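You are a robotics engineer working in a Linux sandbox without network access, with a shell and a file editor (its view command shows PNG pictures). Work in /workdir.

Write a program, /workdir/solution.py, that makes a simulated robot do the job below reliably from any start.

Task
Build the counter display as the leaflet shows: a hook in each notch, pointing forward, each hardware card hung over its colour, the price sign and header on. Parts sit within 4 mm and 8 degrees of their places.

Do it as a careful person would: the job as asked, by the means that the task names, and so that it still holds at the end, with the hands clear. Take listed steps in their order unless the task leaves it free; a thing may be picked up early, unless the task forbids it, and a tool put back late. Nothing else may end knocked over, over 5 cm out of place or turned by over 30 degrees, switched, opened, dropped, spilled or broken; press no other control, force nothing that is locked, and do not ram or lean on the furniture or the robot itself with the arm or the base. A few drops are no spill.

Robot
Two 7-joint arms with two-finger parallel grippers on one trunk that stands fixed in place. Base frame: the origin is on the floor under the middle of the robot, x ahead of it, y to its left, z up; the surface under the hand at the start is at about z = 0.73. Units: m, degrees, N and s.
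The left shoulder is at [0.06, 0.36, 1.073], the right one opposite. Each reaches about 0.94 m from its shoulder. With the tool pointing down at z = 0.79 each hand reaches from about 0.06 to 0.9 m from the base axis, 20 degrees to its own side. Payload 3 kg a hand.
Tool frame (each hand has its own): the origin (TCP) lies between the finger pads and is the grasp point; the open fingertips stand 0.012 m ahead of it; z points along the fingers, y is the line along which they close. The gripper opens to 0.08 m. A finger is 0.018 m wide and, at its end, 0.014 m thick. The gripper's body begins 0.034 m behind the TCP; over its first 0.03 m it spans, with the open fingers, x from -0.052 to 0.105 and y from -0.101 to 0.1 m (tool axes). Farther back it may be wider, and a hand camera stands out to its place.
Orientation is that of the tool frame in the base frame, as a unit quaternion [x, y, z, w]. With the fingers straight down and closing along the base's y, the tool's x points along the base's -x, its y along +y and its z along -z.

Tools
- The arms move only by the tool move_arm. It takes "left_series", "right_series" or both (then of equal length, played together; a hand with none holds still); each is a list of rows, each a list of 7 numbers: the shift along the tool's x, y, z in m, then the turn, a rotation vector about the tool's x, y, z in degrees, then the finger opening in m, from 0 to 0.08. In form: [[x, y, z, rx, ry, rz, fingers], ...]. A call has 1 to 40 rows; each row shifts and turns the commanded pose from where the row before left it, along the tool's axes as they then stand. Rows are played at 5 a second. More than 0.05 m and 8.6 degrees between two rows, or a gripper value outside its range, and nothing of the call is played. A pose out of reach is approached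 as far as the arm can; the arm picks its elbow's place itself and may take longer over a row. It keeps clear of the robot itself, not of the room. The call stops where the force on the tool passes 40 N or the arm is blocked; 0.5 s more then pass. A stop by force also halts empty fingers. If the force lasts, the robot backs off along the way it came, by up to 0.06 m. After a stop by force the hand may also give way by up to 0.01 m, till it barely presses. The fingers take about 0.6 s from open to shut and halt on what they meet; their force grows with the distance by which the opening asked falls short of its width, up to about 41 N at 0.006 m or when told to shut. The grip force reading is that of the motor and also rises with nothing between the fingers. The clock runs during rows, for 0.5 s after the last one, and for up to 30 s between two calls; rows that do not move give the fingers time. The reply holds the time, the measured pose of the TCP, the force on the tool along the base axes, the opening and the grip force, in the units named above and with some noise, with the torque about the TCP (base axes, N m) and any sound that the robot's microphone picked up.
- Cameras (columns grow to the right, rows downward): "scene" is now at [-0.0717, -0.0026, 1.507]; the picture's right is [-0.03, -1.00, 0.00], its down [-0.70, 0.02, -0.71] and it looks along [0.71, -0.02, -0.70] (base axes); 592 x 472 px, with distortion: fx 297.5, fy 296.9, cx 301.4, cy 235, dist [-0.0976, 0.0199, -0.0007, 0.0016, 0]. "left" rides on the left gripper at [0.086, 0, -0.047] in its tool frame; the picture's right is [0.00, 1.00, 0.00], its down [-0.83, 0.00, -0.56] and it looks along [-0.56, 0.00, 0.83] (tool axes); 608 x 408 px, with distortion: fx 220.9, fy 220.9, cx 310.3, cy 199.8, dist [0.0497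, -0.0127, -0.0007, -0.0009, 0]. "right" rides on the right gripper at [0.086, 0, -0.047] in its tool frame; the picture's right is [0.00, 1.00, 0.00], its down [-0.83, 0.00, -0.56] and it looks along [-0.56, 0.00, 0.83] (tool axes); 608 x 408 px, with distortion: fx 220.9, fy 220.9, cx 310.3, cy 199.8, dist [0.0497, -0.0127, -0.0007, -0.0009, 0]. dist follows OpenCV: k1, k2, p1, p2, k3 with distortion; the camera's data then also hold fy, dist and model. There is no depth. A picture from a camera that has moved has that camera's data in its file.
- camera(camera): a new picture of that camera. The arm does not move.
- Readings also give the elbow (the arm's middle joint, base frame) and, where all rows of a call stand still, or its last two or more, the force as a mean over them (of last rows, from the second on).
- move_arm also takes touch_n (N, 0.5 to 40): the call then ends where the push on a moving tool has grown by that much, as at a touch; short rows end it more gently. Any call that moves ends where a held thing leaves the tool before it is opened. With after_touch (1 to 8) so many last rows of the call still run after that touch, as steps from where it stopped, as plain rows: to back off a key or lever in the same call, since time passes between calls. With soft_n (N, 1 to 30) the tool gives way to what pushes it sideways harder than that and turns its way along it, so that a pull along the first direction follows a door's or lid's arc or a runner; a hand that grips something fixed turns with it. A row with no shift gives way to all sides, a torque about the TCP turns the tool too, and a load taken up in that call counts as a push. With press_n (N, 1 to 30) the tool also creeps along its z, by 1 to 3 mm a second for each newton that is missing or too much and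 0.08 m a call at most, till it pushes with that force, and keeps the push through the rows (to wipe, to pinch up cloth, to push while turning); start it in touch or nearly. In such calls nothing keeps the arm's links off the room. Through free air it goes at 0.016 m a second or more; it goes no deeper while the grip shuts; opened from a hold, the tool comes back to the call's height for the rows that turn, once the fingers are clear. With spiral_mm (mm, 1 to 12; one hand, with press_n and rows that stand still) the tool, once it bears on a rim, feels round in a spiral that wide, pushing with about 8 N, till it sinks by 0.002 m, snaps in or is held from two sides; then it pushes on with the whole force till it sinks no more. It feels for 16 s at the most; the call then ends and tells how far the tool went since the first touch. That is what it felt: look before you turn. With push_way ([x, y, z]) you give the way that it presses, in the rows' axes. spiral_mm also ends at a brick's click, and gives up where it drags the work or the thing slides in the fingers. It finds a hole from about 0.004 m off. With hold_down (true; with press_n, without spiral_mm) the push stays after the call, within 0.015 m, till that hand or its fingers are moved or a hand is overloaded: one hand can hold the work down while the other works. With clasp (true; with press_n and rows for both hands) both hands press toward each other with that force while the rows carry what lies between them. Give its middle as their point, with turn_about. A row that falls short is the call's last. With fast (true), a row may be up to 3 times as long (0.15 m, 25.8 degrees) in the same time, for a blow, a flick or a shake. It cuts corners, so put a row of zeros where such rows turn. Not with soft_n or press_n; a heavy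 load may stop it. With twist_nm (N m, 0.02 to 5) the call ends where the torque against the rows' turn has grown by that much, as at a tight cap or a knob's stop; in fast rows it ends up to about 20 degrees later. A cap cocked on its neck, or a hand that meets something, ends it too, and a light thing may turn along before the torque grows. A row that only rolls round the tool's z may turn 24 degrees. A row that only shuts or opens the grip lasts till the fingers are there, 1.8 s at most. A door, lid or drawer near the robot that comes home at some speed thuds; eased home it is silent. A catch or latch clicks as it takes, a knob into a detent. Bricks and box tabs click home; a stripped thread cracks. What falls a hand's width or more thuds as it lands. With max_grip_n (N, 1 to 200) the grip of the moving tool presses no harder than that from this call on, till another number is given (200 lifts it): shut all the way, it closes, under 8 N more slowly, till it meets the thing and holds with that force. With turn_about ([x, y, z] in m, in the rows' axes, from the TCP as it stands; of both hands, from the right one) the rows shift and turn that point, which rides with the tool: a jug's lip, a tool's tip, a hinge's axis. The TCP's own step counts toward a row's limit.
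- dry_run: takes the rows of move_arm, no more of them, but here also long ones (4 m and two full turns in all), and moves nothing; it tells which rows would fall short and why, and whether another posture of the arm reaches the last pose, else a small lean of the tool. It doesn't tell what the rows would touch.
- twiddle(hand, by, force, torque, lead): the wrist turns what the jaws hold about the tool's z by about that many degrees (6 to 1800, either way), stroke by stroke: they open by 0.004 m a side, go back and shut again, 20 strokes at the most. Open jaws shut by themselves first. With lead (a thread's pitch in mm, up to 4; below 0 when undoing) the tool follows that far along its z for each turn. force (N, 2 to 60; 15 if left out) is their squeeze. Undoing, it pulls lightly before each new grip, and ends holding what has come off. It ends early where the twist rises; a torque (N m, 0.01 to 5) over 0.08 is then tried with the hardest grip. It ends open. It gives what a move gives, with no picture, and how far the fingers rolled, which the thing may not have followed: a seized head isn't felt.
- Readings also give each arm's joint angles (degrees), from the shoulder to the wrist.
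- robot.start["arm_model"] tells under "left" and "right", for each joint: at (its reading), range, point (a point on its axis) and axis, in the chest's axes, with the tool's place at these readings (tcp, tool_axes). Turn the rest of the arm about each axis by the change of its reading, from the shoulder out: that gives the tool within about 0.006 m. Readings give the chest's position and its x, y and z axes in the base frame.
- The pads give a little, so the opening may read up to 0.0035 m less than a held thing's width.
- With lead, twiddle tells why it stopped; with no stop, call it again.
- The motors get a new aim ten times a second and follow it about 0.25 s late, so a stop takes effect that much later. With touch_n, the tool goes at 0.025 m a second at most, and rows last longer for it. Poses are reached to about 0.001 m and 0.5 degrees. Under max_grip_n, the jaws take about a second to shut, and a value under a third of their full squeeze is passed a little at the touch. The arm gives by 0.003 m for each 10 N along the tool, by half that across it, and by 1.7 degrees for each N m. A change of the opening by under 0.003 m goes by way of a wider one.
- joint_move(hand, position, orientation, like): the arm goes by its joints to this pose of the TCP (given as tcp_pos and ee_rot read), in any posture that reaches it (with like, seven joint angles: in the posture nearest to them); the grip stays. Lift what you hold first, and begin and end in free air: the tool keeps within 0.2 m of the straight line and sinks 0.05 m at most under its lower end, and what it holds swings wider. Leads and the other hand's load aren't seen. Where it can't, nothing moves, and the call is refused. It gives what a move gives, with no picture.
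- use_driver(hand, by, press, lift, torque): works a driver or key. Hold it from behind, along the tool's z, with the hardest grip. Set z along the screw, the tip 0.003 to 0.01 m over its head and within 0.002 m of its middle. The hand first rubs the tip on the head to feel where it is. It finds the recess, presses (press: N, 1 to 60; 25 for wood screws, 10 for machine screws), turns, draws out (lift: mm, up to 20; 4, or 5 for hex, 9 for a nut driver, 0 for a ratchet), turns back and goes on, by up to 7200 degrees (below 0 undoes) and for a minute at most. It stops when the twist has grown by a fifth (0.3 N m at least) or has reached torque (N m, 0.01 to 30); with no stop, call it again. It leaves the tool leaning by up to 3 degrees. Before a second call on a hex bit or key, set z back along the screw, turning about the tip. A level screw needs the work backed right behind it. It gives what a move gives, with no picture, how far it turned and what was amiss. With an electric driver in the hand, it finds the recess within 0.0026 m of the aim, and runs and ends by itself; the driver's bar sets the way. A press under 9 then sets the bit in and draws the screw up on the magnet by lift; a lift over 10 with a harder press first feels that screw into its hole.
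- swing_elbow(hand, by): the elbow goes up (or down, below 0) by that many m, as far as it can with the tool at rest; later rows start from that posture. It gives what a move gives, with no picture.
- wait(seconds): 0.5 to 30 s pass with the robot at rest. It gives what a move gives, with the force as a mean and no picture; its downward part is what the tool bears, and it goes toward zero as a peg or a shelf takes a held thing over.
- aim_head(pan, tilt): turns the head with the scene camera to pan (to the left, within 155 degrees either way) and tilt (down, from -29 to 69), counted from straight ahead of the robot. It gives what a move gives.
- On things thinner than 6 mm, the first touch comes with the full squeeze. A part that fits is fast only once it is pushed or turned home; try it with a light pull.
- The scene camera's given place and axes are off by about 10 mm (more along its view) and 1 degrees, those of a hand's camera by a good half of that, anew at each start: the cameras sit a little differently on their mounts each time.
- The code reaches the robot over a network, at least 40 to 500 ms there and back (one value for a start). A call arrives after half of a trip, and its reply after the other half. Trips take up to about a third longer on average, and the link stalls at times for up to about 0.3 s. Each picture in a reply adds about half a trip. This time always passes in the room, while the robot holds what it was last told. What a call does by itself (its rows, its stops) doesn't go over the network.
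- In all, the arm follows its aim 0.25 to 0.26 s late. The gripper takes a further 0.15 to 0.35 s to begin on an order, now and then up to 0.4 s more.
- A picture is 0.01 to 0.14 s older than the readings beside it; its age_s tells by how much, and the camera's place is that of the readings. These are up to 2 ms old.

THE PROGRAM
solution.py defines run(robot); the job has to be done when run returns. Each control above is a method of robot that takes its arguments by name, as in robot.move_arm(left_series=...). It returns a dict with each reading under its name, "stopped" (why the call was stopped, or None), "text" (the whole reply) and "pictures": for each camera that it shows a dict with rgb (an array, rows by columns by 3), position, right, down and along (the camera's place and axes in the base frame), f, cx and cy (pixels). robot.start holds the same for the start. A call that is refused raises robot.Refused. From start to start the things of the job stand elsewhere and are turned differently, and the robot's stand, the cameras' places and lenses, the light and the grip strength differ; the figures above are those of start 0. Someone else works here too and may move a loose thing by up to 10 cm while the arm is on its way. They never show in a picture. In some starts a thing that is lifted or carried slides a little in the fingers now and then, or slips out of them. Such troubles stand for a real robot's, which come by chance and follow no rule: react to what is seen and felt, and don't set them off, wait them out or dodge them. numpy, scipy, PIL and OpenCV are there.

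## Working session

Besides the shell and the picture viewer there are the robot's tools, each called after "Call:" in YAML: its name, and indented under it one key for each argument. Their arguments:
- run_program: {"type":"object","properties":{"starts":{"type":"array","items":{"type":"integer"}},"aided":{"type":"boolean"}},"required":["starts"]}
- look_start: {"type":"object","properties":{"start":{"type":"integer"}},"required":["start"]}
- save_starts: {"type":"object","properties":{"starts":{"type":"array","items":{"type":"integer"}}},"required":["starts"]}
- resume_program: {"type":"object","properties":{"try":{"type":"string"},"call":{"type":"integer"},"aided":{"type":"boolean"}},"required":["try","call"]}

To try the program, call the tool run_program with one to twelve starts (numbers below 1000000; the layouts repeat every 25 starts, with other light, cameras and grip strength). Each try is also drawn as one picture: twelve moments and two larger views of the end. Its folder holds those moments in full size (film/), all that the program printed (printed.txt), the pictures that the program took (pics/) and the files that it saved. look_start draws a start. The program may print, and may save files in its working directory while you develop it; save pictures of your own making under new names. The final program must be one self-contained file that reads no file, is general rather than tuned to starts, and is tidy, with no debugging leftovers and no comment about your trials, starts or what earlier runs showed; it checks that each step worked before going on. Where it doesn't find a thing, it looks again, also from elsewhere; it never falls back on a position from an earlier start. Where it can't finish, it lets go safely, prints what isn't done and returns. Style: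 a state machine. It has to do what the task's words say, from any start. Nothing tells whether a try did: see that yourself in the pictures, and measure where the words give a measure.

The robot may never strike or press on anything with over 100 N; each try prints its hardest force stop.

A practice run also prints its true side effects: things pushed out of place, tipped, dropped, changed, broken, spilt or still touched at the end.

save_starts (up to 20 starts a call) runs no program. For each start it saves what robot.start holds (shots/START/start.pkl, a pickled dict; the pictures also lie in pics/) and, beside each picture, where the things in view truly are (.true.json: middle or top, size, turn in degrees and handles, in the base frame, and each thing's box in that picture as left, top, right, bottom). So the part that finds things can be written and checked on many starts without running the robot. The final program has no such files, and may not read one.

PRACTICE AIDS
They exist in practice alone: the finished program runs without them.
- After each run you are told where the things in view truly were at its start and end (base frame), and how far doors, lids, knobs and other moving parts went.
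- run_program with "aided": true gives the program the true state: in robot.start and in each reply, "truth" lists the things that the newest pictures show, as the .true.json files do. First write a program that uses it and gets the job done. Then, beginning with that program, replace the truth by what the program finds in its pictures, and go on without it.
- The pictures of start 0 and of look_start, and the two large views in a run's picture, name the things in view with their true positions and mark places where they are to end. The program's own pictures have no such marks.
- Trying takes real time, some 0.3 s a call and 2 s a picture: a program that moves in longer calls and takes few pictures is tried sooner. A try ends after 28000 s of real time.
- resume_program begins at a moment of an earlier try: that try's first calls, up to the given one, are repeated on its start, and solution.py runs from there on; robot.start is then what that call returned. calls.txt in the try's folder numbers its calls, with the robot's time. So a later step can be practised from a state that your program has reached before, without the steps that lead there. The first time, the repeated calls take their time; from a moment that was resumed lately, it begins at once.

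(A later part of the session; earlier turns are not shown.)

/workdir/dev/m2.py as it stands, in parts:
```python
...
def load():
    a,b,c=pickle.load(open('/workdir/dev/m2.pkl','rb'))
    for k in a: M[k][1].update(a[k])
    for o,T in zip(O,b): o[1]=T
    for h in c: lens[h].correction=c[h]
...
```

```bash
cd /workdir && cat dev/common.py dev/fake.py dev/exp1.py dev/viz.py dev/sn.py dev/m1.py dev/m2.py dev/t_plan.py; cat solution.py; cat tr.py mon.py
```

```text
import sys,glob,pickle,re,json,time
def load_src(*names):
    g={}
    for f in sorted(glob.glob('/workdir/src/*.py')):
        if not names or f.split('/')[-1][0] in names:
            exec(compile(open(f).read(),f,'exec'),g)
    return g
from common import *
import json,numpy as np
G=load_src(); globals().update(G)
np.set_printoptions(precision=3,suppress=True,linewidth=160)
class Fake:
    class Refused(Exception): pass
    def __init__(s,n): s.start=pickle.load(open(f'/workdir/shots/{n}/start.pkl','rb'))
def truth(s):
    out={}
    for c in ['scene','left','right']:
        for t in json.load(open(f'/workdir/shots/{s}/pics/000_{c}.true.json'))['things']: out[t['name'],tuple(t['centre'])]=t
    return list(out.values())
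def truth_pose(t):
    n,c,yaw=t['name'],np.array(t['centre']),t['yaw']; T=pose(c)@turn(Z,yaw+90)
    if 'hook' in n:
        if t['tilt']>60: T=pose(c)@turn(Z,yaw+90)@turn(X,90)
        return T@pose(-HOOK.shape.middle*[1,0,1])
    if 'card' in n: return T@turn(Y,-90) if t['tilt']>45 else T
    k={'display post':POST,'price sign':PRICE,'display crossbar':CROSSBAR,'header sign':HEADER}[n]
    return T@pose(-k.shape.middle)
def load_truth(world,tr):
    used=set()
    for t in tr:
        if t['name']=='counter display board': world.board=shift(t['centre'][0],t['centre'][1],0.74)
        for p in world.parts:
            if p not in used and all(w in t['name'] for w in p.name.split()):
                p.pose=truth_pose(t); used.add(p); break
def lean(T):
    z=T[:3,2]; return 'tilt %.0f az %.0f cam_z %+.2f'%(np.degrees(np.arccos(-z[2])),np.degrees(np.arctan2(z[1],z[0])),T[2,0])
def show(leg):
    if not leg: return 'NONE'
    s='%s w%.0f sc %.2f | '%(leg.arm.side,leg.width*1000,leg.score)+str((leg.grip[:3,3]*1000).round().astype(int))
    if leg.source: s+=' from '+lean(leg.source.pose@leg.grip)+' '+str(np.degrees(leg.fetch[1]).round().astype(int))
    s+=' to '+leg.destination.kind+str(leg.destination.pose[:3,3])+lean(leg.destination.pose@leg.grip)+' '+str(np.degrees(leg.bring[1]).round().astype(int))
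    return s+('\n      then '+show(leg.sequel) if leg.sequel else '')
def sites(kind,T,way): return [Site(T@t,way,'place') for t in kind.twins]
import sys; sys.path.insert(0,'/workdir/dev')
from fake import *
import traceback
class Lab:
    def __init__(s,robot,n):
        s.robot=robot; s.w=World(); s.rig=Rig(robot,s.w); load_truth(s.w,truth(n)); s.B=s.w.board; s.log=[]; s.t0=time.time()
    def say(s,tag,arm,stop=None):
        r=s.rig.readings; extra=''
        if arm.load is not None: extra=' part '+str((untwist(inv(s.B)@arm.load.pose)*[1000,1000,1000,57.3,57.3,57.3]).round(1))
        snd=[l for l in r['text'].split('\n') if 'sound' in l.lower() or 'heard' in l.lower()]
        print('  %s t=%.0f'%(tag,r['t']),arm.side[0],'F',arm.reading('ft_force'),arm.reading('ft_torque'),'w %.1f'%(arm.width*1000),arm.reading('grasp_force'),'lag',((arm.pose[:3,3]-arm.aim[:3,3])*1000).round(1),extra,(stop or '')[:60],snd or '',flush=True)
    def snap(s,arm,tag):
        r=s.robot.camera(camera=arm.side)
        s.log.append(dict(hand=arm.side,tag=tag,pic=r['pictures'][arm.side],truth=r.get('truth'),r={k:v for k,v in s.rig.readings.items() if k not in('pictures','truth','arm_model')},
            poses=[(p.name,None if p.pose is None else p.pose.copy()) for p in s.w.parts]))
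        pickle.dump(s.log,open('log.pkl','wb')); print('  snap',len(s.log)-1,tag)
        return r.get('truth')
    def refresh(s,p,tr):
        c=[t for t in tr or [] if all(w in t['name'] for w in p.name.split())]
        if not c: print('  not in view'); return 0
        t=min(c,key=lambda t:np.linalg.norm(np.array(t['centre'])-p.middle)); T=truth_pose(t)
        T=min((T@k for k in p.kind.twins),key=lambda T:gap(T,p.pose)[1]); d=gap(T,p.pose); print('  truth',t['centre'],t['yaw'],t['tilt'],'off %.1f mm %.1f'%(d[0]*1000,d[1]))
        if d[0]>0.0015 or d[1]>2: p.pose=T
        return d[0]
    def take(s,p,leg):
        a=leg.arm; a.other.park(); a.fingers(leg.width+2*FINGER_SPARE+0.02); a.travel(leg.fetch[0]); 
        if s.refresh(p,s.snap(a,p.name+' standoff'))>0.006: return False
        at=p.pose@leg.grip
        a.glide(at@shift(z=-0.018),opening=leg.width+2*FINGER_SPARE); a.settle(at@shift(z=-0.018)); s.snap(a,p.name+' near')
        s.say('at',a,a.glide(a.aim@shift(z=0.018),step=0.003,touch_n=6)); a.settle(at)
        a.fingers(0); s.say('shut',a); a.load,a.grip,a.held_width=p,inv(p.pose)@a.pose,leg.width
        s.say('lift',a,a.glide(moved(a.aim,Z*0.05),step=0.008)); s.refresh_only(p,s.snap(a,p.name+' held')); return True
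    def refresh_only(s,p,tr):
        T=p.pose.copy(); s.refresh(p,tr); p.pose=T
    def put(s,p,leg,beyond=0.0,press=0,probe=()):
        a=leg.arm; site=leg.destination; at=site.pose@a.grip
        a.travel(leg.bring[-1]); a.settle(moved(at,site.way[-1])); s.say('above',a); s.refresh_only(p,s.snap(a,p.name+' above'))
        pts=[moved(at,o) for o in site.way[-2::-1]]+[moved(at,-Z*beyond)]
        st=a.glide(*[a.aim@inv(a.pose)@T for T in pts],step=0.002,touch_n=5); s.say('in',a,st)
        if press:
            st=a.glide(moved(a.aim,-Z*0.003),step=0.001); s.say('press',a,st)
            st=a.glide(a.aim,a.aim,a.aim,a.aim,a.aim,press_n=press,push_way=(a.aim[:3,:3].T@-Z).tolist()); s.say('press_n',a,st)
            a.aim=a.pose
        if probe:
            s.say('up',a,a.glide(moved(a.pose,Z*0.003),step=0.001)); mid=a.aim
            for d in probe:
                for sg in (1,-1):
                    s.say('probe',a,a.glide(moved(mid,sg*d*0.003),moved(mid,sg*d*0.003),moved(mid,sg*d*0.003),step=0.001))
                a.glide(mid)
            s.say('down',a,a.glide(moved(a.aim,-Z*0.006),step=0.001,touch_n=6))
        s.rig.ask('wait',seconds=0.6); s.say('rest',a); s.snap(a,p.name+' in')
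        a.fingers(leg.width+2*FINGER_SPARE); a.load=None; s.say('open',a)
        s.say('back',a,a.glide(a.aim@shift(z=-STANDOFF),step=0.01)); s.refresh_only(p,s.snap(a,p.name+' done'))
    def do(s,p,T,way,**kw):
        for _ in range(4):
            leg=Planner(s.rig,p).plan(sites(p.kind,T,way)); print(p.name,show(leg),'real %.0f'%(time.time()-s.t0))
            if not leg or leg.sequel: return False
            try:
                if not s.take(p,leg): continue
                if leg.destination.kind=='place': s.put(p,leg,**kw); return True
                s.put(p,leg,0.002)
            except Trouble as e:
                print('TROUBLE',e); raise
def run(robot):
    n=int(re.search(r'start(\d+)',__import__('os').getcwd()).group(1))%25
    L=Lab(robot,n); w=L.w; B=L.B
    for a in L.rig.arms: a.park()
    posts=w.of_kind(POST)
    for p,y in zip(posts,POST_Y): L.do(p,B@shift(.0855,y/1000,.016),[Z*0.05],beyond=0.018,press=15,probe=(X,Y))
    z=np.mean([p.pose[2,3] for p in posts])-0.74; print('post floor',z)
    L.do(w.of_kind(PRICE)[0],B@shift(.0233,0,.016),[Z*0.025],beyond=0.015,press=10,probe=(X,))
    bar=w.of_kind(CROSSBAR)[0]
    if not L.do(bar,B@shift(.0855,0,z+.146),[Z*0.06],beyond=0.006,press=10): return
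    z=bar.pose[2,3]-0.74; print('bar',z)
    if z>0.17: return
    for p,y in zip(w.of_kind(HOOK),NOTCH_Y):
        if L.do(p,B@shift(.0855,y/1000,z+0.006),[Z*0.025],beyond=0.012): p.pose=B@shift(.0855,y/1000,z-0.002)
    for p in w.of_kind(CARD): L.do(p,B@shift(.056,PATCHES[p.colour]/1000,z+0.0015-.032),[-X*0.028,-X*0.038+Z*0.005,-X*0.055+Z*0.005])
    L.do(w.of_kind(HEADER)[0],B@shift(.0855,0,z+.02),[Z*0.04],beyond=0.01,press=10)
    for a in L.rig.arms: a.park()
import cv2,numpy as np
def overlay(view,items,scale=3,crop=None,rot=True,blockers=None,Boxes=None):
    im=cv2.resize(view.rgb[...,::-1],None,fx=scale,fy=scale,interpolation=cv2.INTER_CUBIC)
    im=(255*(im/255.)**0.75).astype(np.uint8)
    allp=[]
    for sh,T in items:
        p,t=view.seen_edges(sh,T,blockers if blockers is not None else type(view.blockers)())
        if not len(p): continue
        uv=(view.project(p)[0]+0.5)*scale-0.5; allp.append(uv)
        for u,v in uv: cv2.circle(im,(int(round(u*16)),int(round(v*16))),14,(255,0,255),-1,cv2.LINE_AA,4)
    if crop is not None:
        if isinstance(crop,tuple) and len(crop)==3:
            c=(view.project(np.array([crop[0]],float))[0][0]+0.5)*scale; w,h=crop[1:]
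        else:
            w,h=crop; c=np.concatenate(allp).mean(0) if allp else np.array(im.shape[1::-1])/2
        im=cv2.getRectSubPix(im,(w,h),(float(round(c[0]))-0.5*(1-w%2),float(round(c[1]))-0.5*(1-h%2)))
    return np.ascontiguousarray(im[::-1,::-1]) if rot else im
def mont(ims,cols,out):
    H=max(i.shape[0] for i in ims);W=max(i.shape[1] for i in ims)
    ims=[np.pad(i,((0,H-i.shape[0]+2),(0,W-i.shape[1]+2),(0,0))) for i in ims]
    while len(ims)%cols: ims.append(np.zeros_like(ims[0]))
    cv2.imwrite(out,np.vstack([np.hstack(ims[i:i+cols]) for i in range(0,len(ims),cols)]))
def ortho(view,x,y,z,res=0.0005):
    xs=np.arange(x[1],x[0],-res);ys=np.arange(y[1],y[0],-res)
    P=np.stack([*np.meshgrid(xs,ys,indexing='ij'),np.full((len(xs),len(ys)),z)],-1)
    uv,ok=view.project(P)
    return cv2.remap(view.rgb[...,::-1].copy(),uv.astype(np.float32),None,cv2.INTER_CUBIC)*ok[...,None].astype(np.uint8)
import sys,pickle,cv2,numpy as np
sys.path.insert(0,'/workdir/dev')
from viz import mont
# sn.py run cols scale idx...
L=pickle.load(open(f'/workdir/runs/{sys.argv[1]}/log.pkl','rb')); ims=[]
for i in map(int,sys.argv[4:]):
    im=cv2.resize(L[i]['pic']['rgb'][...,::-1],None,fx=float(sys.argv[3]),fy=float(sys.argv[3]),interpolation=cv2.INTER_CUBIC)
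    im=(255*(im/255.)**0.8).astype(np.uint8); cv2.putText(im,f"{i} {L[i]['tag']}",(4,14),0,0.5,(0,255,255),1); ims.append(im)
mont(ims,int(sys.argv[2]),'/workdir/v/a.png')
from common import *
from viz import *
globals().update(load_src('a','b','c','e'))
from scipy.optimize import least_squares
np.set_printoptions(precision=2,suppress=True,linewidth=150)
L=pickle.load(open('/workdir/runs/005_start3/log.pkl','rb'))
lens={h:Lens() for h in('left','right','scene')}
def mk(l):
    h=l['hand']
    if h=='scene': return View(l['pic'],lens[h])
    T=pose(l['r'][h+'_tcp_pos'],Rotation.from_quat(l['r'][h+'_ee_rot']).as_matrix())
    return View(l['pic'],lens[h],(finger_boxes(0.08).grown(0.002)+PALM.grown(0.004)).carried(T))
V=[mk(l) for l in L]
B=shift(0.725,-0.03,0.74)
P0=dict(bx=160,by=430,bt=10,px0=7,px1=117,py=170,pz=12,so=14,si=10,sz=52,sx=100,sy=150,slx=28,slox=7,sloy=40,slix=2.5,sliy=36,slz=20,
  pax=58,paw=11,pal=21,pa1=34,pa2=102,ho=16,hi=10,hz=22,hx=100,h1=240,h2=320,c1x=-12,c2x=83,c1y=-250,c2y=-338,cox=6,coy=29,cix=1.8,ciy=24,cz=8,prx=-100,pry=-300,prox=6,proy=40,prix=2.5,priy=36,prz=8,
  kx=-60,kw=24,ky=64,kl=5,kz=11)
def fixtures(p):
    g=type('P',(),p)
    boxes=[box(g.bx,g.by,(-g.bt,0)),box((g.px0,g.px1),g.py,(0,g.pz))]
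    for s in(-1,1): boxes+=tube(g.sx,s*g.sy,(g.so,g.so),(g.si,g.si),(g.pz,g.sz))
    boxes+=tube(g.slx,0,(g.slox,g.sloy),(g.slix,g.sliy),(g.pz,g.slz))
    for y in(g.h1,g.h2): boxes+=tube(g.hx,y,(g.ho,g.ho),(g.hi,g.hi),(0,g.hz))
    for x in(g.c1x,g.c2x):
        for y in(g.c1y,g.c2y): boxes+=tube(x,y,(g.cox,g.coy),(g.cix,g.ciy),(0,g.cz))
    boxes+=tube(g.prx,g.pry,(g.prox,g.proy),(g.prix,g.priy),(0,g.prz))
    for s in(-1,1): boxes+=[box((g.kx-g.kw,g.kx+g.kw),(s*g.ky-g.kl,s*g.ky+g.kl),(0,g.kz))]
    lines=[]
    for y in(g.pa2,g.pa1,-g.pa1,-g.pa2): lines+=outline((g.pax-g.paw,g.pax+g.paw),(y-g.pal,y+g.pal),g.pz+0.11)
    return dict(boxes=boxes,lines=lines)
if __name__=='__main__':
    obs=[]
    for i in list(range(6))+list(range(17,22)):
        v=V[i]; hsv=cv2.cvtColor(v.rgb,cv2.COLOR_RGB2HSV).astype(int); H,S,Vv=hsv.transpose(2,0,1)
        for k,m in enumerate([((H<5)|(H>170))&(S>150),(H>20)&(H<32)&(S>170),(H>105)&(H<125)&(S>160)&(Vv>80),(H>55)&(H<78)&(S>120)]):
            P=apply(B,np.array([[0.058,[0.102,0.034,-0.034,-0.102][k],0.012]]))
            uv,ok=v.project(P)
            if not ok[0] or v.blockers.grown(0.008).hide(P,v.eye)[0]: continue
            n,lab,st,c=cv2.connectedComponentsWithStats(m.astype(np.uint8))
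            d=np.linalg.norm(c-uv,axis=1)+1000*(st[:,4]<120); d[0]=1e9; j=d.argmin()
            if d[j]<30: obs.append((i,k,c[j]))
    print(len(obs))
    def res(x):
        lens['left'].correction=twist(x[:6]);lens['right'].correction=twist(x[6:12])
        return np.concatenate([V[i].project(apply(B,np.array([[x[12],[3,1,-1,-3][k]*x[13],x[14]]])))[0][0]-c for i,k,c in obs])
    r=least_squares(res,np.r_[np.zeros(12),0.058,0.034,0.012],loss='soft_l1',f_scale=0.3,x_scale=0.01)
    print(np.median(abs(res(r.x))),r.x[:12].reshape(2,6)*[1000,1000,1000,57.3,57.3,57.3],r.x[12:]*1000)
    pickle.dump({h:lens[h].correction for h in lens},open('/workdir/dev/he005.pkl','wb'))
    sh=Shape(**fixtures(P0))
    mont([overlay(V[3],[(sh,B)],3)[100:1050],overlay(V[19],[(sh,B)],3)[100:1000]],1,'/workdir/v/a.png')
from m1 import *
import os
for h,c in pickle.load(open('/workdir/dev/he005.pkl','rb')).items(): lens[h].correction=c
def G(p): return type('P',(),p)
def bar(p):
    g=G(p); b=[box(g.w,g.sy-g.so,(g.z0,g.z1))]
    for s in(-1,1):
        b+=tube(0,s*g.sy,(g.so,g.so),(g.si,g.si),(0,g.sz))
        for n in(g.n1,g.n2):
            for t in(-1,1): b.append(box(g.rw,(s*n+t*g.r0,s*n+t*g.r1),(g.z1,g.rz)))
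    return dict(boxes=b)
def header(p):
    g=G(p); b=[box(g.w,g.l,(g.z0,g.z1))]+[box(g.so,(s*g.sy-g.so,s*g.sy+g.so),(0,g.sz)) for s in(-1,1)]
    return dict(boxes=b,lines=[(np.array([s*(g.w+.1),-g.l,g.zs])/1000,np.array([s*(g.w+.1),g.l,g.zs])/1000) for s in(-1,1)])
def post(p):
    g=G(p); return dict(boxes=[box(g.w,g.w,(0,g.z1)),box(g.t,g.t,(g.z1,g.z2)),box(g.t2,g.t2,(g.z2,g.z3))])
def hook(p):
    g=G(p); return dict(boxes=[box(g.o,g.w,(g.z1,g.z2)),box((g.i,g.o),g.w,(g.zb,g.z1)),box((-g.i,-g.o),g.w,(0,g.z1))],rods=[((-g.o,0,g.rz),(-g.x1,0,g.rz1),g.r),((-g.x1,0,g.rz1),(-g.x2,0,g.rz2),g.r)])
def card(p):
    g=G(p); a=np.linspace(0,2*np.pi,13); lines=[]
    for s in(-1,1):
        c=np.c_[np.full(13,s*(g.t+.11)),g.r*np.cos(a),g.hz+g.r*np.sin(a)]/1000
        lines+=list(zip(c[:-1],c[1:]))+[(np.array([s*(g.t+.11),-g.w,z])/1000,np.array([s*(g.t+.11),g.w,z])/1000) for z in(g.b0,g.b1)]
    return dict(boxes=[box(g.t,g.w,g.l)],lines=lines)
def price(p):
    g=G(p); return dict(boxes=[box(g.t,g.w,(0,g.h))])
P0.update(bx=170,by=440,pz=16,sx=92,sy=152,so=14.5,slx=27,slz=24,pax=57,c1y=-255,c2y=-345,c1x=-10,c2x=87,cz=10,prz=10,ky=67,kz=12)
M={'fix':(fixtures,P0),'bar':(bar,dict(w=7.5,sy=150,so=12,si=6.5,z0=4,z1=20,sz=20,n1=34,n2=102,rw=7.5,r0=10,r1=12.5,rz=24)),
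'header':(header,dict(w=3,l=138,z0=18,z1=66,so=12,sy=150,sz=28,zs=22)),'post':(post,dict(w=9,z1=146,t=6,z2=187,t2=4.5,z3=191)),
'hook':(hook,dict(o=10.5,i=8,w=8,z1=21,z2=24,zb=0,rz=3,rz1=3,rz2=7,x1=57,x2=68,r=2)),'card':(card,dict(t=1,w=23,l=46,r=4.5,hz=33,b0=12,b1=22)),'price':(price,dict(t=2,w=35,h=42))}
def hp(c,yaw): return pose(c)@turn(Z,yaw+90)@shift(0.0295,0,-0.012)
def cp(c,yaw): return pose(c)@turn(Z,yaw+90)@turn(Y,-90)
O=[['fix',B,range(30)],['bar',shift(0.665,-0.03,0.748),range(26)],['header',shift(0.6,-0.03,0.74),range(26)],['post',shift(0.825,0.21,0.74),range(30)],['post',shift(0.825,0.29,0.74),range(30)],
['price',shift(0.625,-0.33,0.74),range(17)],['hook',hp((0.665,0.479,0.742),-83),range(22,26)],['hook',hp((0.766,0.297,0.752),-172),range(17,30)],
['card',pose((0.665,-0.33,0.747))@turn(Z,-177+90)@turn(Y,-90),range(17)]]
def segs(d):
    S=[]
    for m,h in d['boxes']:
        for k in range(3):
            t,u,v=np.roll(np.eye(3),-k,0)
            for su,sv in itertools.product((-1,1),repeat=2):
                c=m+h*(su*u+sv*v); S.append((c-h*t,c+h*t))
    S+=list(d.get('lines',[]))
    r=[0]*len(S)
    for a,b,rr in d.get('rods',[]): S.append((np.array(a)/1000,np.array(b)/1000)); r.append(rr/1000)
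    return np.array(S),np.array(r)
def fit(reach,fixlens=False,only=None,fixed=()):
    shapes={k:Shape(**f(p),spacing=0.002 if k!='fix' else 0.004) for k,(f,p) in M.items()}
    idx={};n=12
    for k,(f,p) in M.items():
        for a in p: idx[k,a]=n;n+=1
    o0=n;n+=6*len(O)
    H=np.zeros((n,n));g=np.zeros(n);stat={}
    for oi,(k,T,views) in enumerate(O):
        if only and k not in only: continue
        f,p=M[k]; S,R=segs(f(p)); dS=[];dR=[]
        for a in p:
            s2,r2=segs(f({**p,a:p[a]+1})); dS.append((s2-S)*1000); dR.append((r2-R)*1000)
        dS=np.array(dS);dR=np.array(dR)
        for vi in views:
            v=V[vi]; others=Boxes()
            for oj,(k2,T2,vs) in enumerate(O):
                if oj!=oi: others+=shapes[k2].opaque.carried(T2).grown(-0.0006)
            pts,tan=v.seen_edges(shapes[k],T,others)
            d=np.linalg.norm(pts-v.eye,axis=1); keep=d<(0.45 if k in('fix','post','header') else 0.3); pts,tan=pts[keep],tan[keep]
            if len(pts)<5: continue
            off,st,J=v.match(pts,tan,reach); w=edge_weights(off,st,reach)
            loc=apply(inv(T),pts); e=S[:,1]-S[:,0]
            fr=np.clip(np.einsum('nsi,si->ns',loc[:,None]-S[:,0],e)/(e**2).sum(1),0,1)
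            rel=loc[:,None]-(S[:,0]+fr[...,None]*e); dist=abs(np.linalg.norm(rel,axis=2)-R)+0.01*(1-abs((tan@T[:3,:3])@unit(e).T))
            si=dist.argmin(1); ar=np.arange(len(si)); fr=fr[ar,si][:,None]
            A=np.zeros((len(pts),n)); Jl=J@T[:3,:3]
            dP=dS[:,si,0]*(1-fr)+dS[:,si,1]*fr+dR[:,si][...,None]*unit(rel[ar,si])
            A[:,[idx[k,a] for a in p]]=np.einsum('pni,ni->np',dP,Jl)
            if k!='fix': A[:,o0+6*oi:o0+6*oi+6]=np.c_[Jl,np.cross(loc,Jl)]
            C=v.camera; Jc=J@C[:3,:3]; pc=apply(inv(C),pts); j=0 if L[vi]['hand']=='left' else 6
            if not fixlens: A[:,j:j+6]=-np.c_[Jc,np.cross(pc,Jc)]
            H+=A.T@(A*w[:,None]);g+=A.T@(w*off)
            stat.setdefault(k,[]).append(off[st>1])
    pr=np.full(n,1/0.001**2); 
    for a in fixed: pr[idx[a]]=1e14
    for oi,(k,T,_) in enumerate(O):
        s=slice(o0+6*oi,o0+6*oi+6); pr[s]=[1e6,1e6,1e6,1e3,1e3,1e3]
        if k in('bar','header','post','price','hook'): pr[o0+6*oi+2]=1e14
        if k in('bar','header','post','hook'): pr[o0+6*oi+3:o0+6*oi+5]=1e12
    pr[3:6]=pr[9:12]=1e3
    x=np.linalg.solve(H+np.diag(pr*0.3),g)
    lens['left'].correction=lens['left'].correction@twist(x[:6]);lens['right'].correction=lens['right'].correction@twist(x[6:12])
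    for (k,a),i in idx.items(): M[k][1][a]+=x[i]*1000
    for oi,o in enumerate(O): o[1]=o[1]@twist(x[o0+6*oi:o0+6*oi+6])
    return {k:round(float(np.median(abs(np.concatenate(s)))),3) for k,s in stat.items()}
def show(items,out,cols=3,scale=4,size=(600,450)):
    shapes={k:Shape(**f(p),spacing=0.0015 if k!='fix' else 0.003) for k,(f,p) in M.items()}
    ims=[]
    for vi,c in items:
        bl=Boxes()
        for k,T,_ in O: bl+=shapes[k].opaque.carried(T).grown(-0.0006)
        ims.append(overlay(V[vi],[(shapes[k],T) for k,T,_ in O],scale,(c,*size),blockers=bl))
    mont(ims,cols,out)
def report():
    for k,(f,p) in M.items(): print(k,{a:round(float(b),1) for a,b in p.items()})
    for k,T,_ in O: print(k,untwist(T)*[1000,1000,1000,57.3,57.3,57.3])
    for h in('left','right'): print(h,untwist(lens[h].correction)*[1000,1000,1000,57.3,57.3,57.3])
def save(): pickle.dump(({k:p for k,(f,p) in M.items()},[o[1] for o in O],{h:l.correction for h,l in lens.items()}),open('/workdir/dev/m2.pkl','wb'))
def load():
    a,b,c=pickle.load(open('/workdir/dev/m2.pkl','rb'))
    for k in a: M[k][1].update(a[k])
    for o,T in zip(O,b): o[1]=T
    for h in c: lens[h].correction=c[h]
if __name__=='__main__':
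    for r in(4,4,3,3,2,2): print(r,fit(r,True))
    for r in(2,1.5,1.5,1.2,1.2): print(r,fit(r))
    report();save()
    show([(6,(0.817,-0.18,0.78)),(7,(0.817,-0.18,0.78)),(8,(0.755,-0.03,0.76)),(9,(0.665,-0.15,0.76)),(11,(0.665,-0.15,0.76)),(12,(0.6,-0.17,0.77)),(13,(0.6,-0.17,0.77)),(14,(0.64,-0.33,0.75)),(15,(0.665,-0.33,0.75)),(23,(0.665,0.479,0.742)),(24,(0.665,0.479,0.742)),(28,(0.825,0.25,0.9))],'/workdir/v/a.png')
from fake import *
for n in map(int,sys.argv[1:]):
    w=World(); rig=Rig(Fake(n),w); load_truth(w,truth(n)); B=w.board; print('---',n,B[:3,3])
    def do(p,T,way):
        if p.pose is None: print(p.name,'unknown'); return
        t=time.time(); leg=Planner(rig,p).plan(sites(p.kind,T,way)); print(p.name,'%.1fs'%(time.time()-t),show(leg)); p.pose=T
    for p,y in zip(w.of_kind(POST),POST_Y): do(p,B@shift(.086,y/1000,.016),[Z*0.05])
    do(w.of_kind(PRICE)[0],B@shift(.025,0,.016),[Z*0.025])
    do(w.of_kind(CROSSBAR)[0],B@shift(.086,0,.162),[Z*0.06])
    for p,y in zip(w.of_kind(HOOK),NOTCH_Y):
        do(p,B@shift(.086,y/1000,.160+0.008),[Z*0.025]); p.pose=B@shift(.086,y/1000,.160)
    for p in w.of_kind(CARD): do(p,B@shift(.056,PATCHES[p.colour]/1000,.1635-.032),[-X*0.03,-X*0.04+Z*0.005,-X*0.055+Z*0.005])
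    do(w.of_kind(HEADER)[0],B@shift(.086,0,.182),[Z*0.04])
import sys; sys.path.insert(0,'/workdir/dev')
from exp1 import run
import json,sys,glob
def truth(s):
    out={}
    L=[]
    for c in ['scene','left','right']:
        for t in json.load(open(f'shots/{s}/pics/000_{c}.true.json'))['things']:
            k=(t['name'],tuple(t['centre']))
            if k not in out: out[k]=t
    return list(out.values())
if __name__=='__main__':
    for s in map(int,sys.argv[1:]):
        print('---',s)
        for t in sorted(truth(s),key=lambda t:t['name']):
            print(t['name'][:22].ljust(22),t['centre'],t['size'],t['yaw'],t['tilt'],t['foot_top_z'],{k:v for k,v in t.items() if k not in ('name','centre','size','yaw','tilt','foot_top_z','box')} or '')
import sys,cv2,numpy as np
# mon.py out cols scale rot files...
out,cols,s,rot=sys.argv[1],int(sys.argv[2]),float(sys.argv[3]),int(sys.argv[4])
ims=[]
for f in sys.argv[5:]:
    im=cv2.imread(f)
    if rot: im=im[::-1,::-1]
    im=cv2.resize(im,None,fx=s,fy=s,interpolation=cv2.INTER_CUBIC)
    cv2.putText(im,f.split('/')[-1],(4,14),0,0.5,(0,255,255),1)
    ims.append(im)
H=max(i.shape[0] for i in ims);W=max(i.shape[1] for i in ims)
ims=[np.pad(i,((0,H-i.shape[0]),(0,W-i.shape[1]),(0,0))) for i in ims]
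while len(ims)%cols: ims.append(np.zeros_like(ims[0]))
cv2.imwrite(out,np.vstack([np.hstack(ims[i:i+cols]) for i in range(0,len(ims),cols)]))
```

View /workdir/start0/pics/000_scene.png

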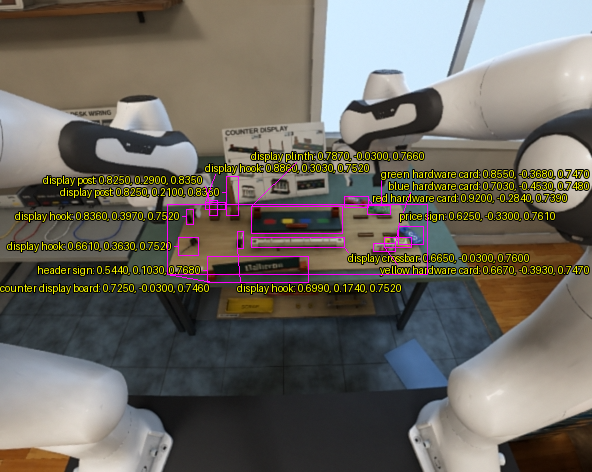

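```bash
cd /workdir && python dev/sn.py 007_start1 3 1 0 1 2 3 4 5 12 13 14 15 16 17 && cp v/a.png v/a1.png && python dev/sn.py 007_start1 3 1 18 19 20 21 22 23 91 92 93 94 95 96 && cp v/a.png v/a2.png && python - <<E
import pickle
L=pickle.load(open('runs/007_start1/log.pkl','rb'))
print([(i,l['hand'][0],l['tag']) for i,l in enumerate(L)][24:91])
E
```

```text
[(24, 'l', 'hook standoff'), (25, 'l', 'hook near'), (26, 'l', 'hook held'), (27, 'l', 'hook above'), (28, 'l', 'hook in'), (29, 'l', 'hook done'), (30, 'r', 'hook standoff'), (31, 'r', 'hook near'), (32, 'r', 'hook held'), (33, 'r', 'hook above'), (34, 'r', 'hook in'), (35, 'r', 'hook done'), (36, 'l', 'hook standoff'), (37, 'l', 'hook near'), (38, 'l', 'hook held'), (39, 'l', 'hook above'), (40, 'l', 'hook in'), (41, 'l', 'hook done'), (42, 'r', 'hook standoff'), (43, 'r', 'hook near'), (44, 'r', 'hook held'), (45, 'r', 'hook above'), (46, 'r', 'hook in'), (47, 'r', 'hook done'), (48, 'l', 'hook standoff'), (49, 'l', 'hook near'), (50, 'l', 'hook held'), (51, 'l', 'hook above'), (52, 'l', 'hook in'), (53, 'l', 'hook done'), (54, 'r', 'hook standoff'), (55, 'r', 'hook standoff'), (56, 'r', 'hook near'), (57, 'r', 'hook held'), (58, 'r', 'hook above'), (59, 'r', 'hook in'), (60, 'r', 'hook done'), (61, 'r', 'hook standoff'), (62, 'r', 'hook near'), (63, 'r', 'hook held'), (64, 'r', 'hook above'), (65, 'r', 'hook in'), (66, 'r', 'hook done'), (67, 'r', 'red card standoff'), (68, 'r', 'red card near'), (69, 'r', 'red card held'), (70, 'r', 'red card above'), (71, 'r', 'red card in'), (72, 'r', 'red card done'), (73, 'r', 'red card standoff'), (74, 'r', 'red card near'), (75, 'r', 'red card held'), (76, 'r', 'red card above'), (77, 'r', 'red card in'), (78, 'r', 'red card done'), (79, 'r', 'blue card standoff'), (80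, 'r', 'blue card near'), (81, 'r', 'blue card held'), (82, 'r', 'blue card above'), (83, 'r', 'blue card in'), (84, 'r', 'blue card done'), (85, 'r', 'green card standoff'), (86, 'r', 'green card near'), (87, 'r', 'green card held'), (88, 'r', 'green card above'), (89, 'r', 'green card in'), (90, 'r', 'green card done')]
```

View /workdir/v/a1.png

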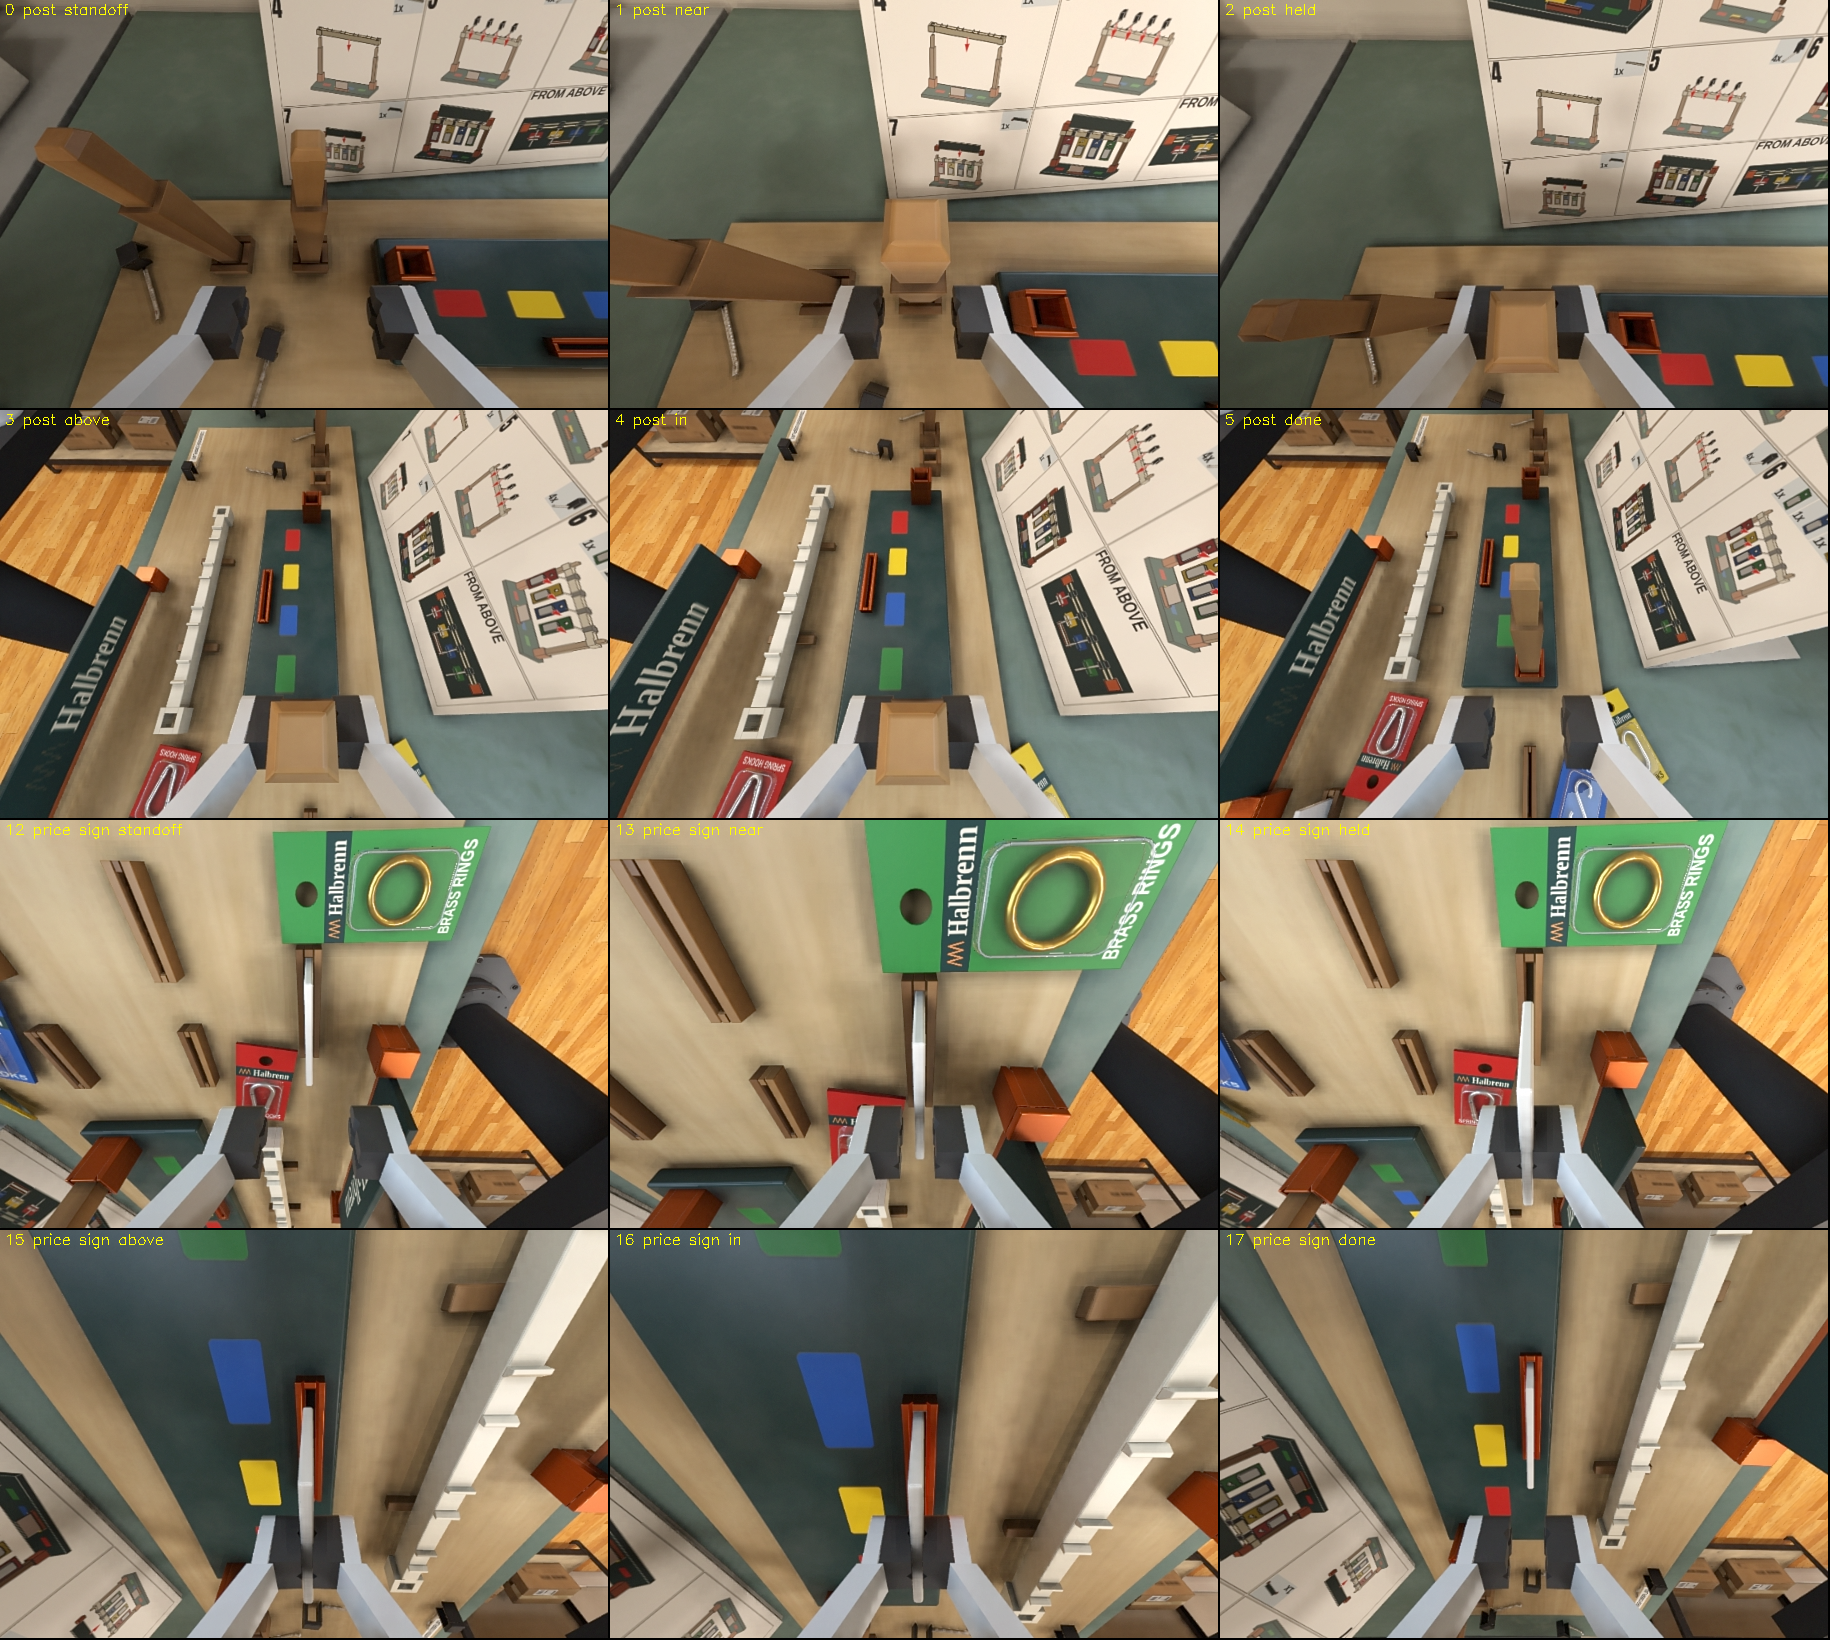

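View /workdir/v/a2.png

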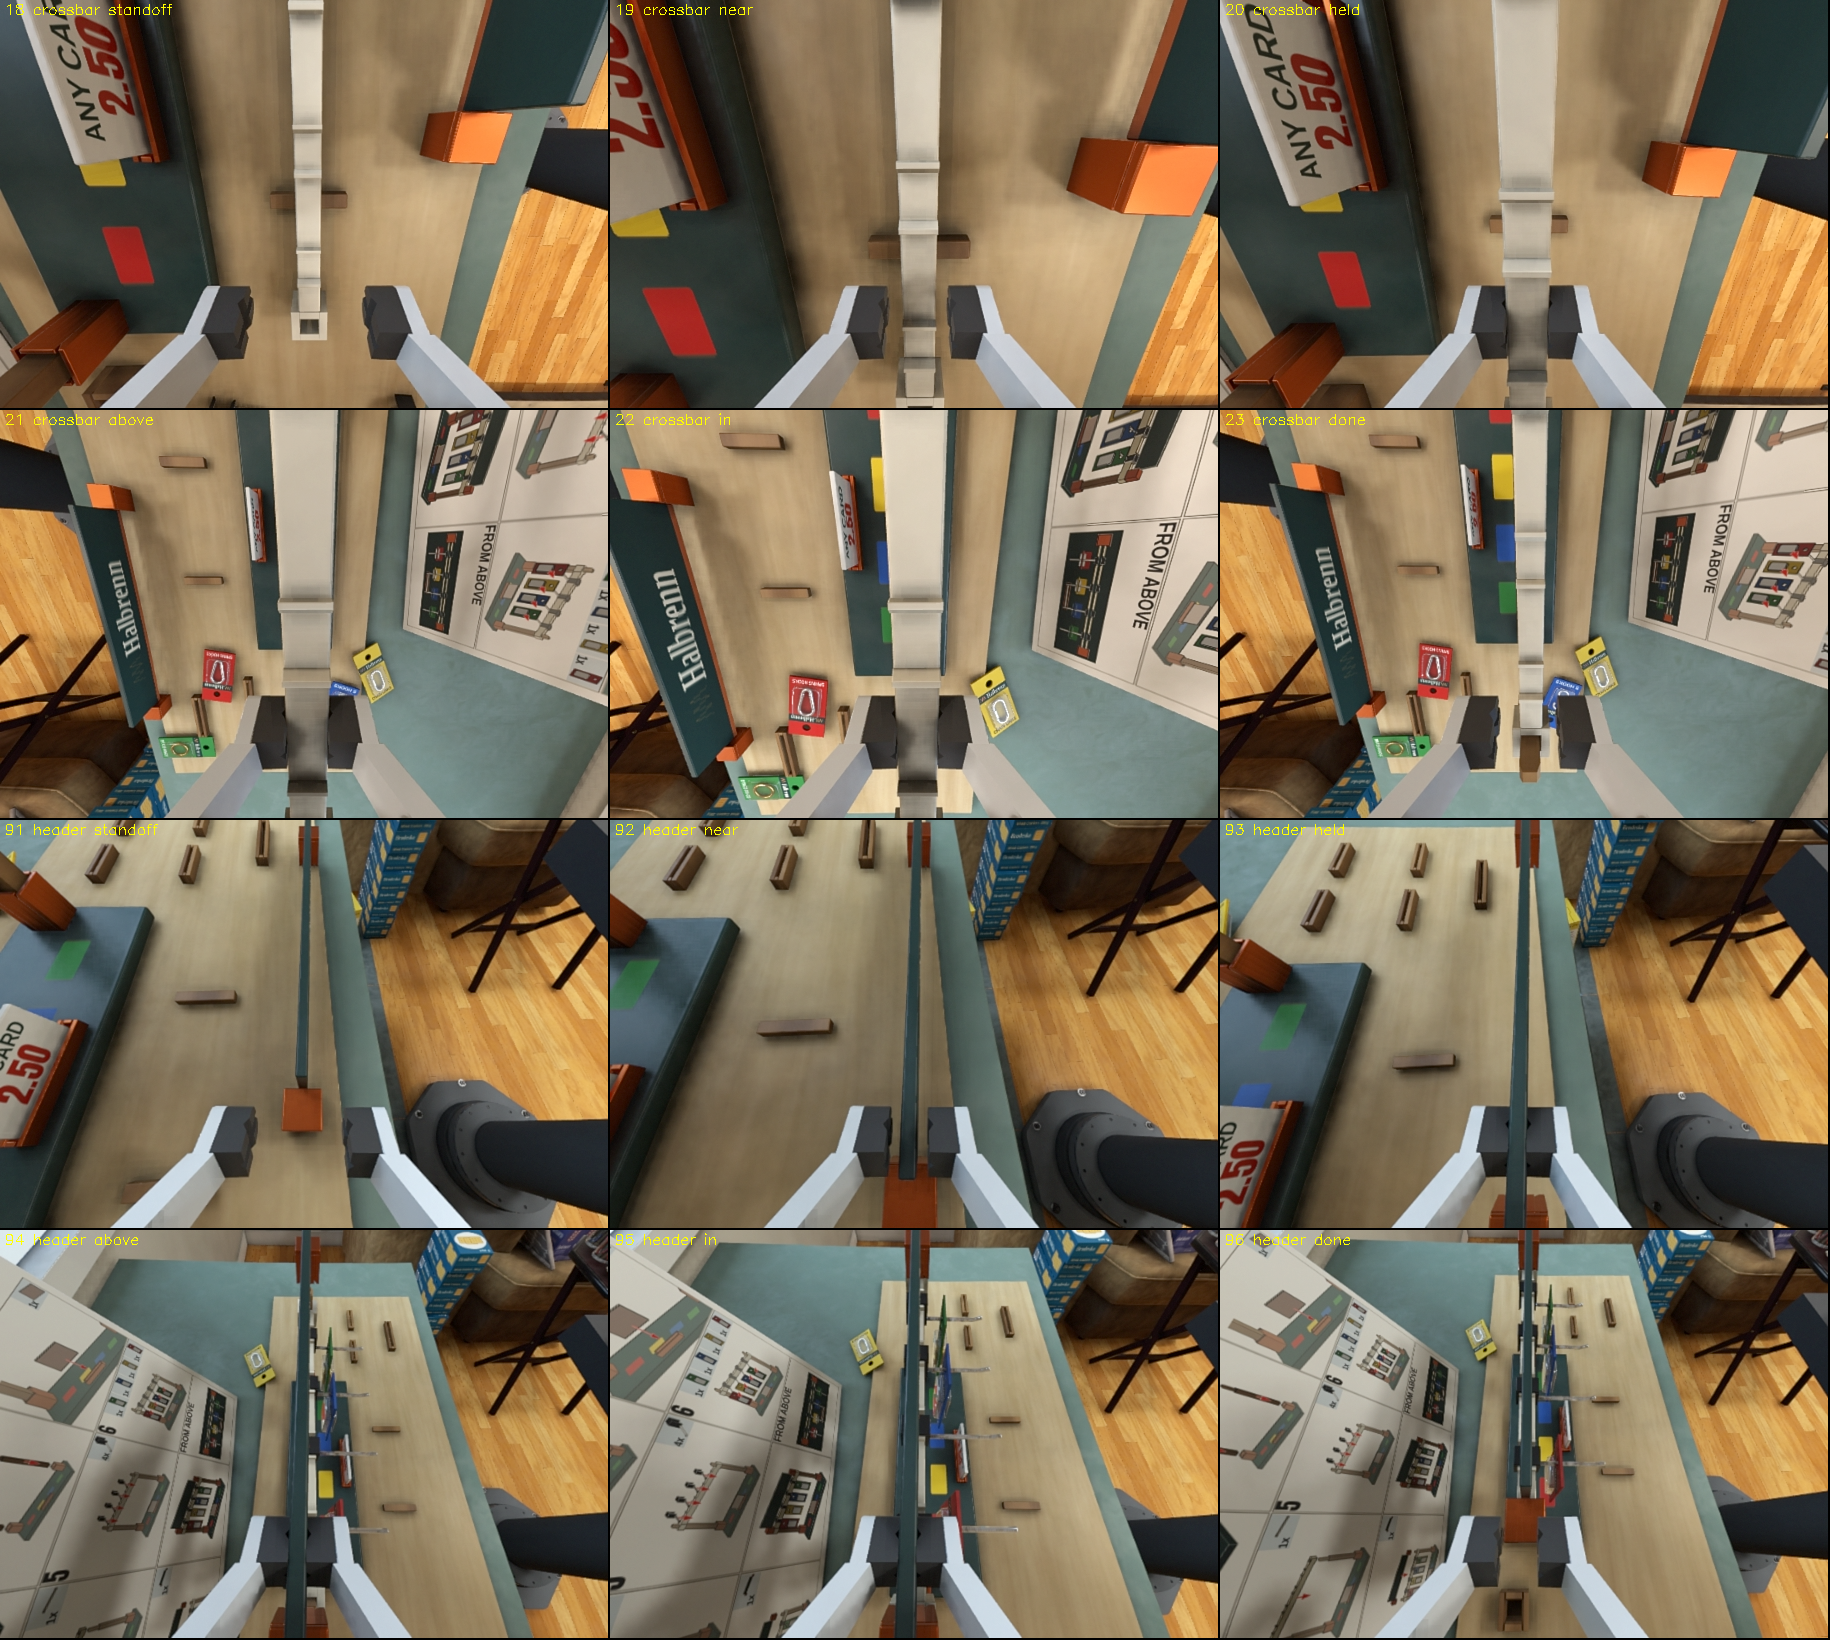

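```bash
cd /workdir && python dev/sn.py 007_start1 3 1 24 25 26 30 31 32 33 34 35 64 65 66 && cp v/a.png v/a1.png && python dev/sn.py 007_start1 3 1 67 68 69 73 74 75 76 77 78 87 88 90 && cp v/a.png v/a2.png
```

```text
(no output)
```

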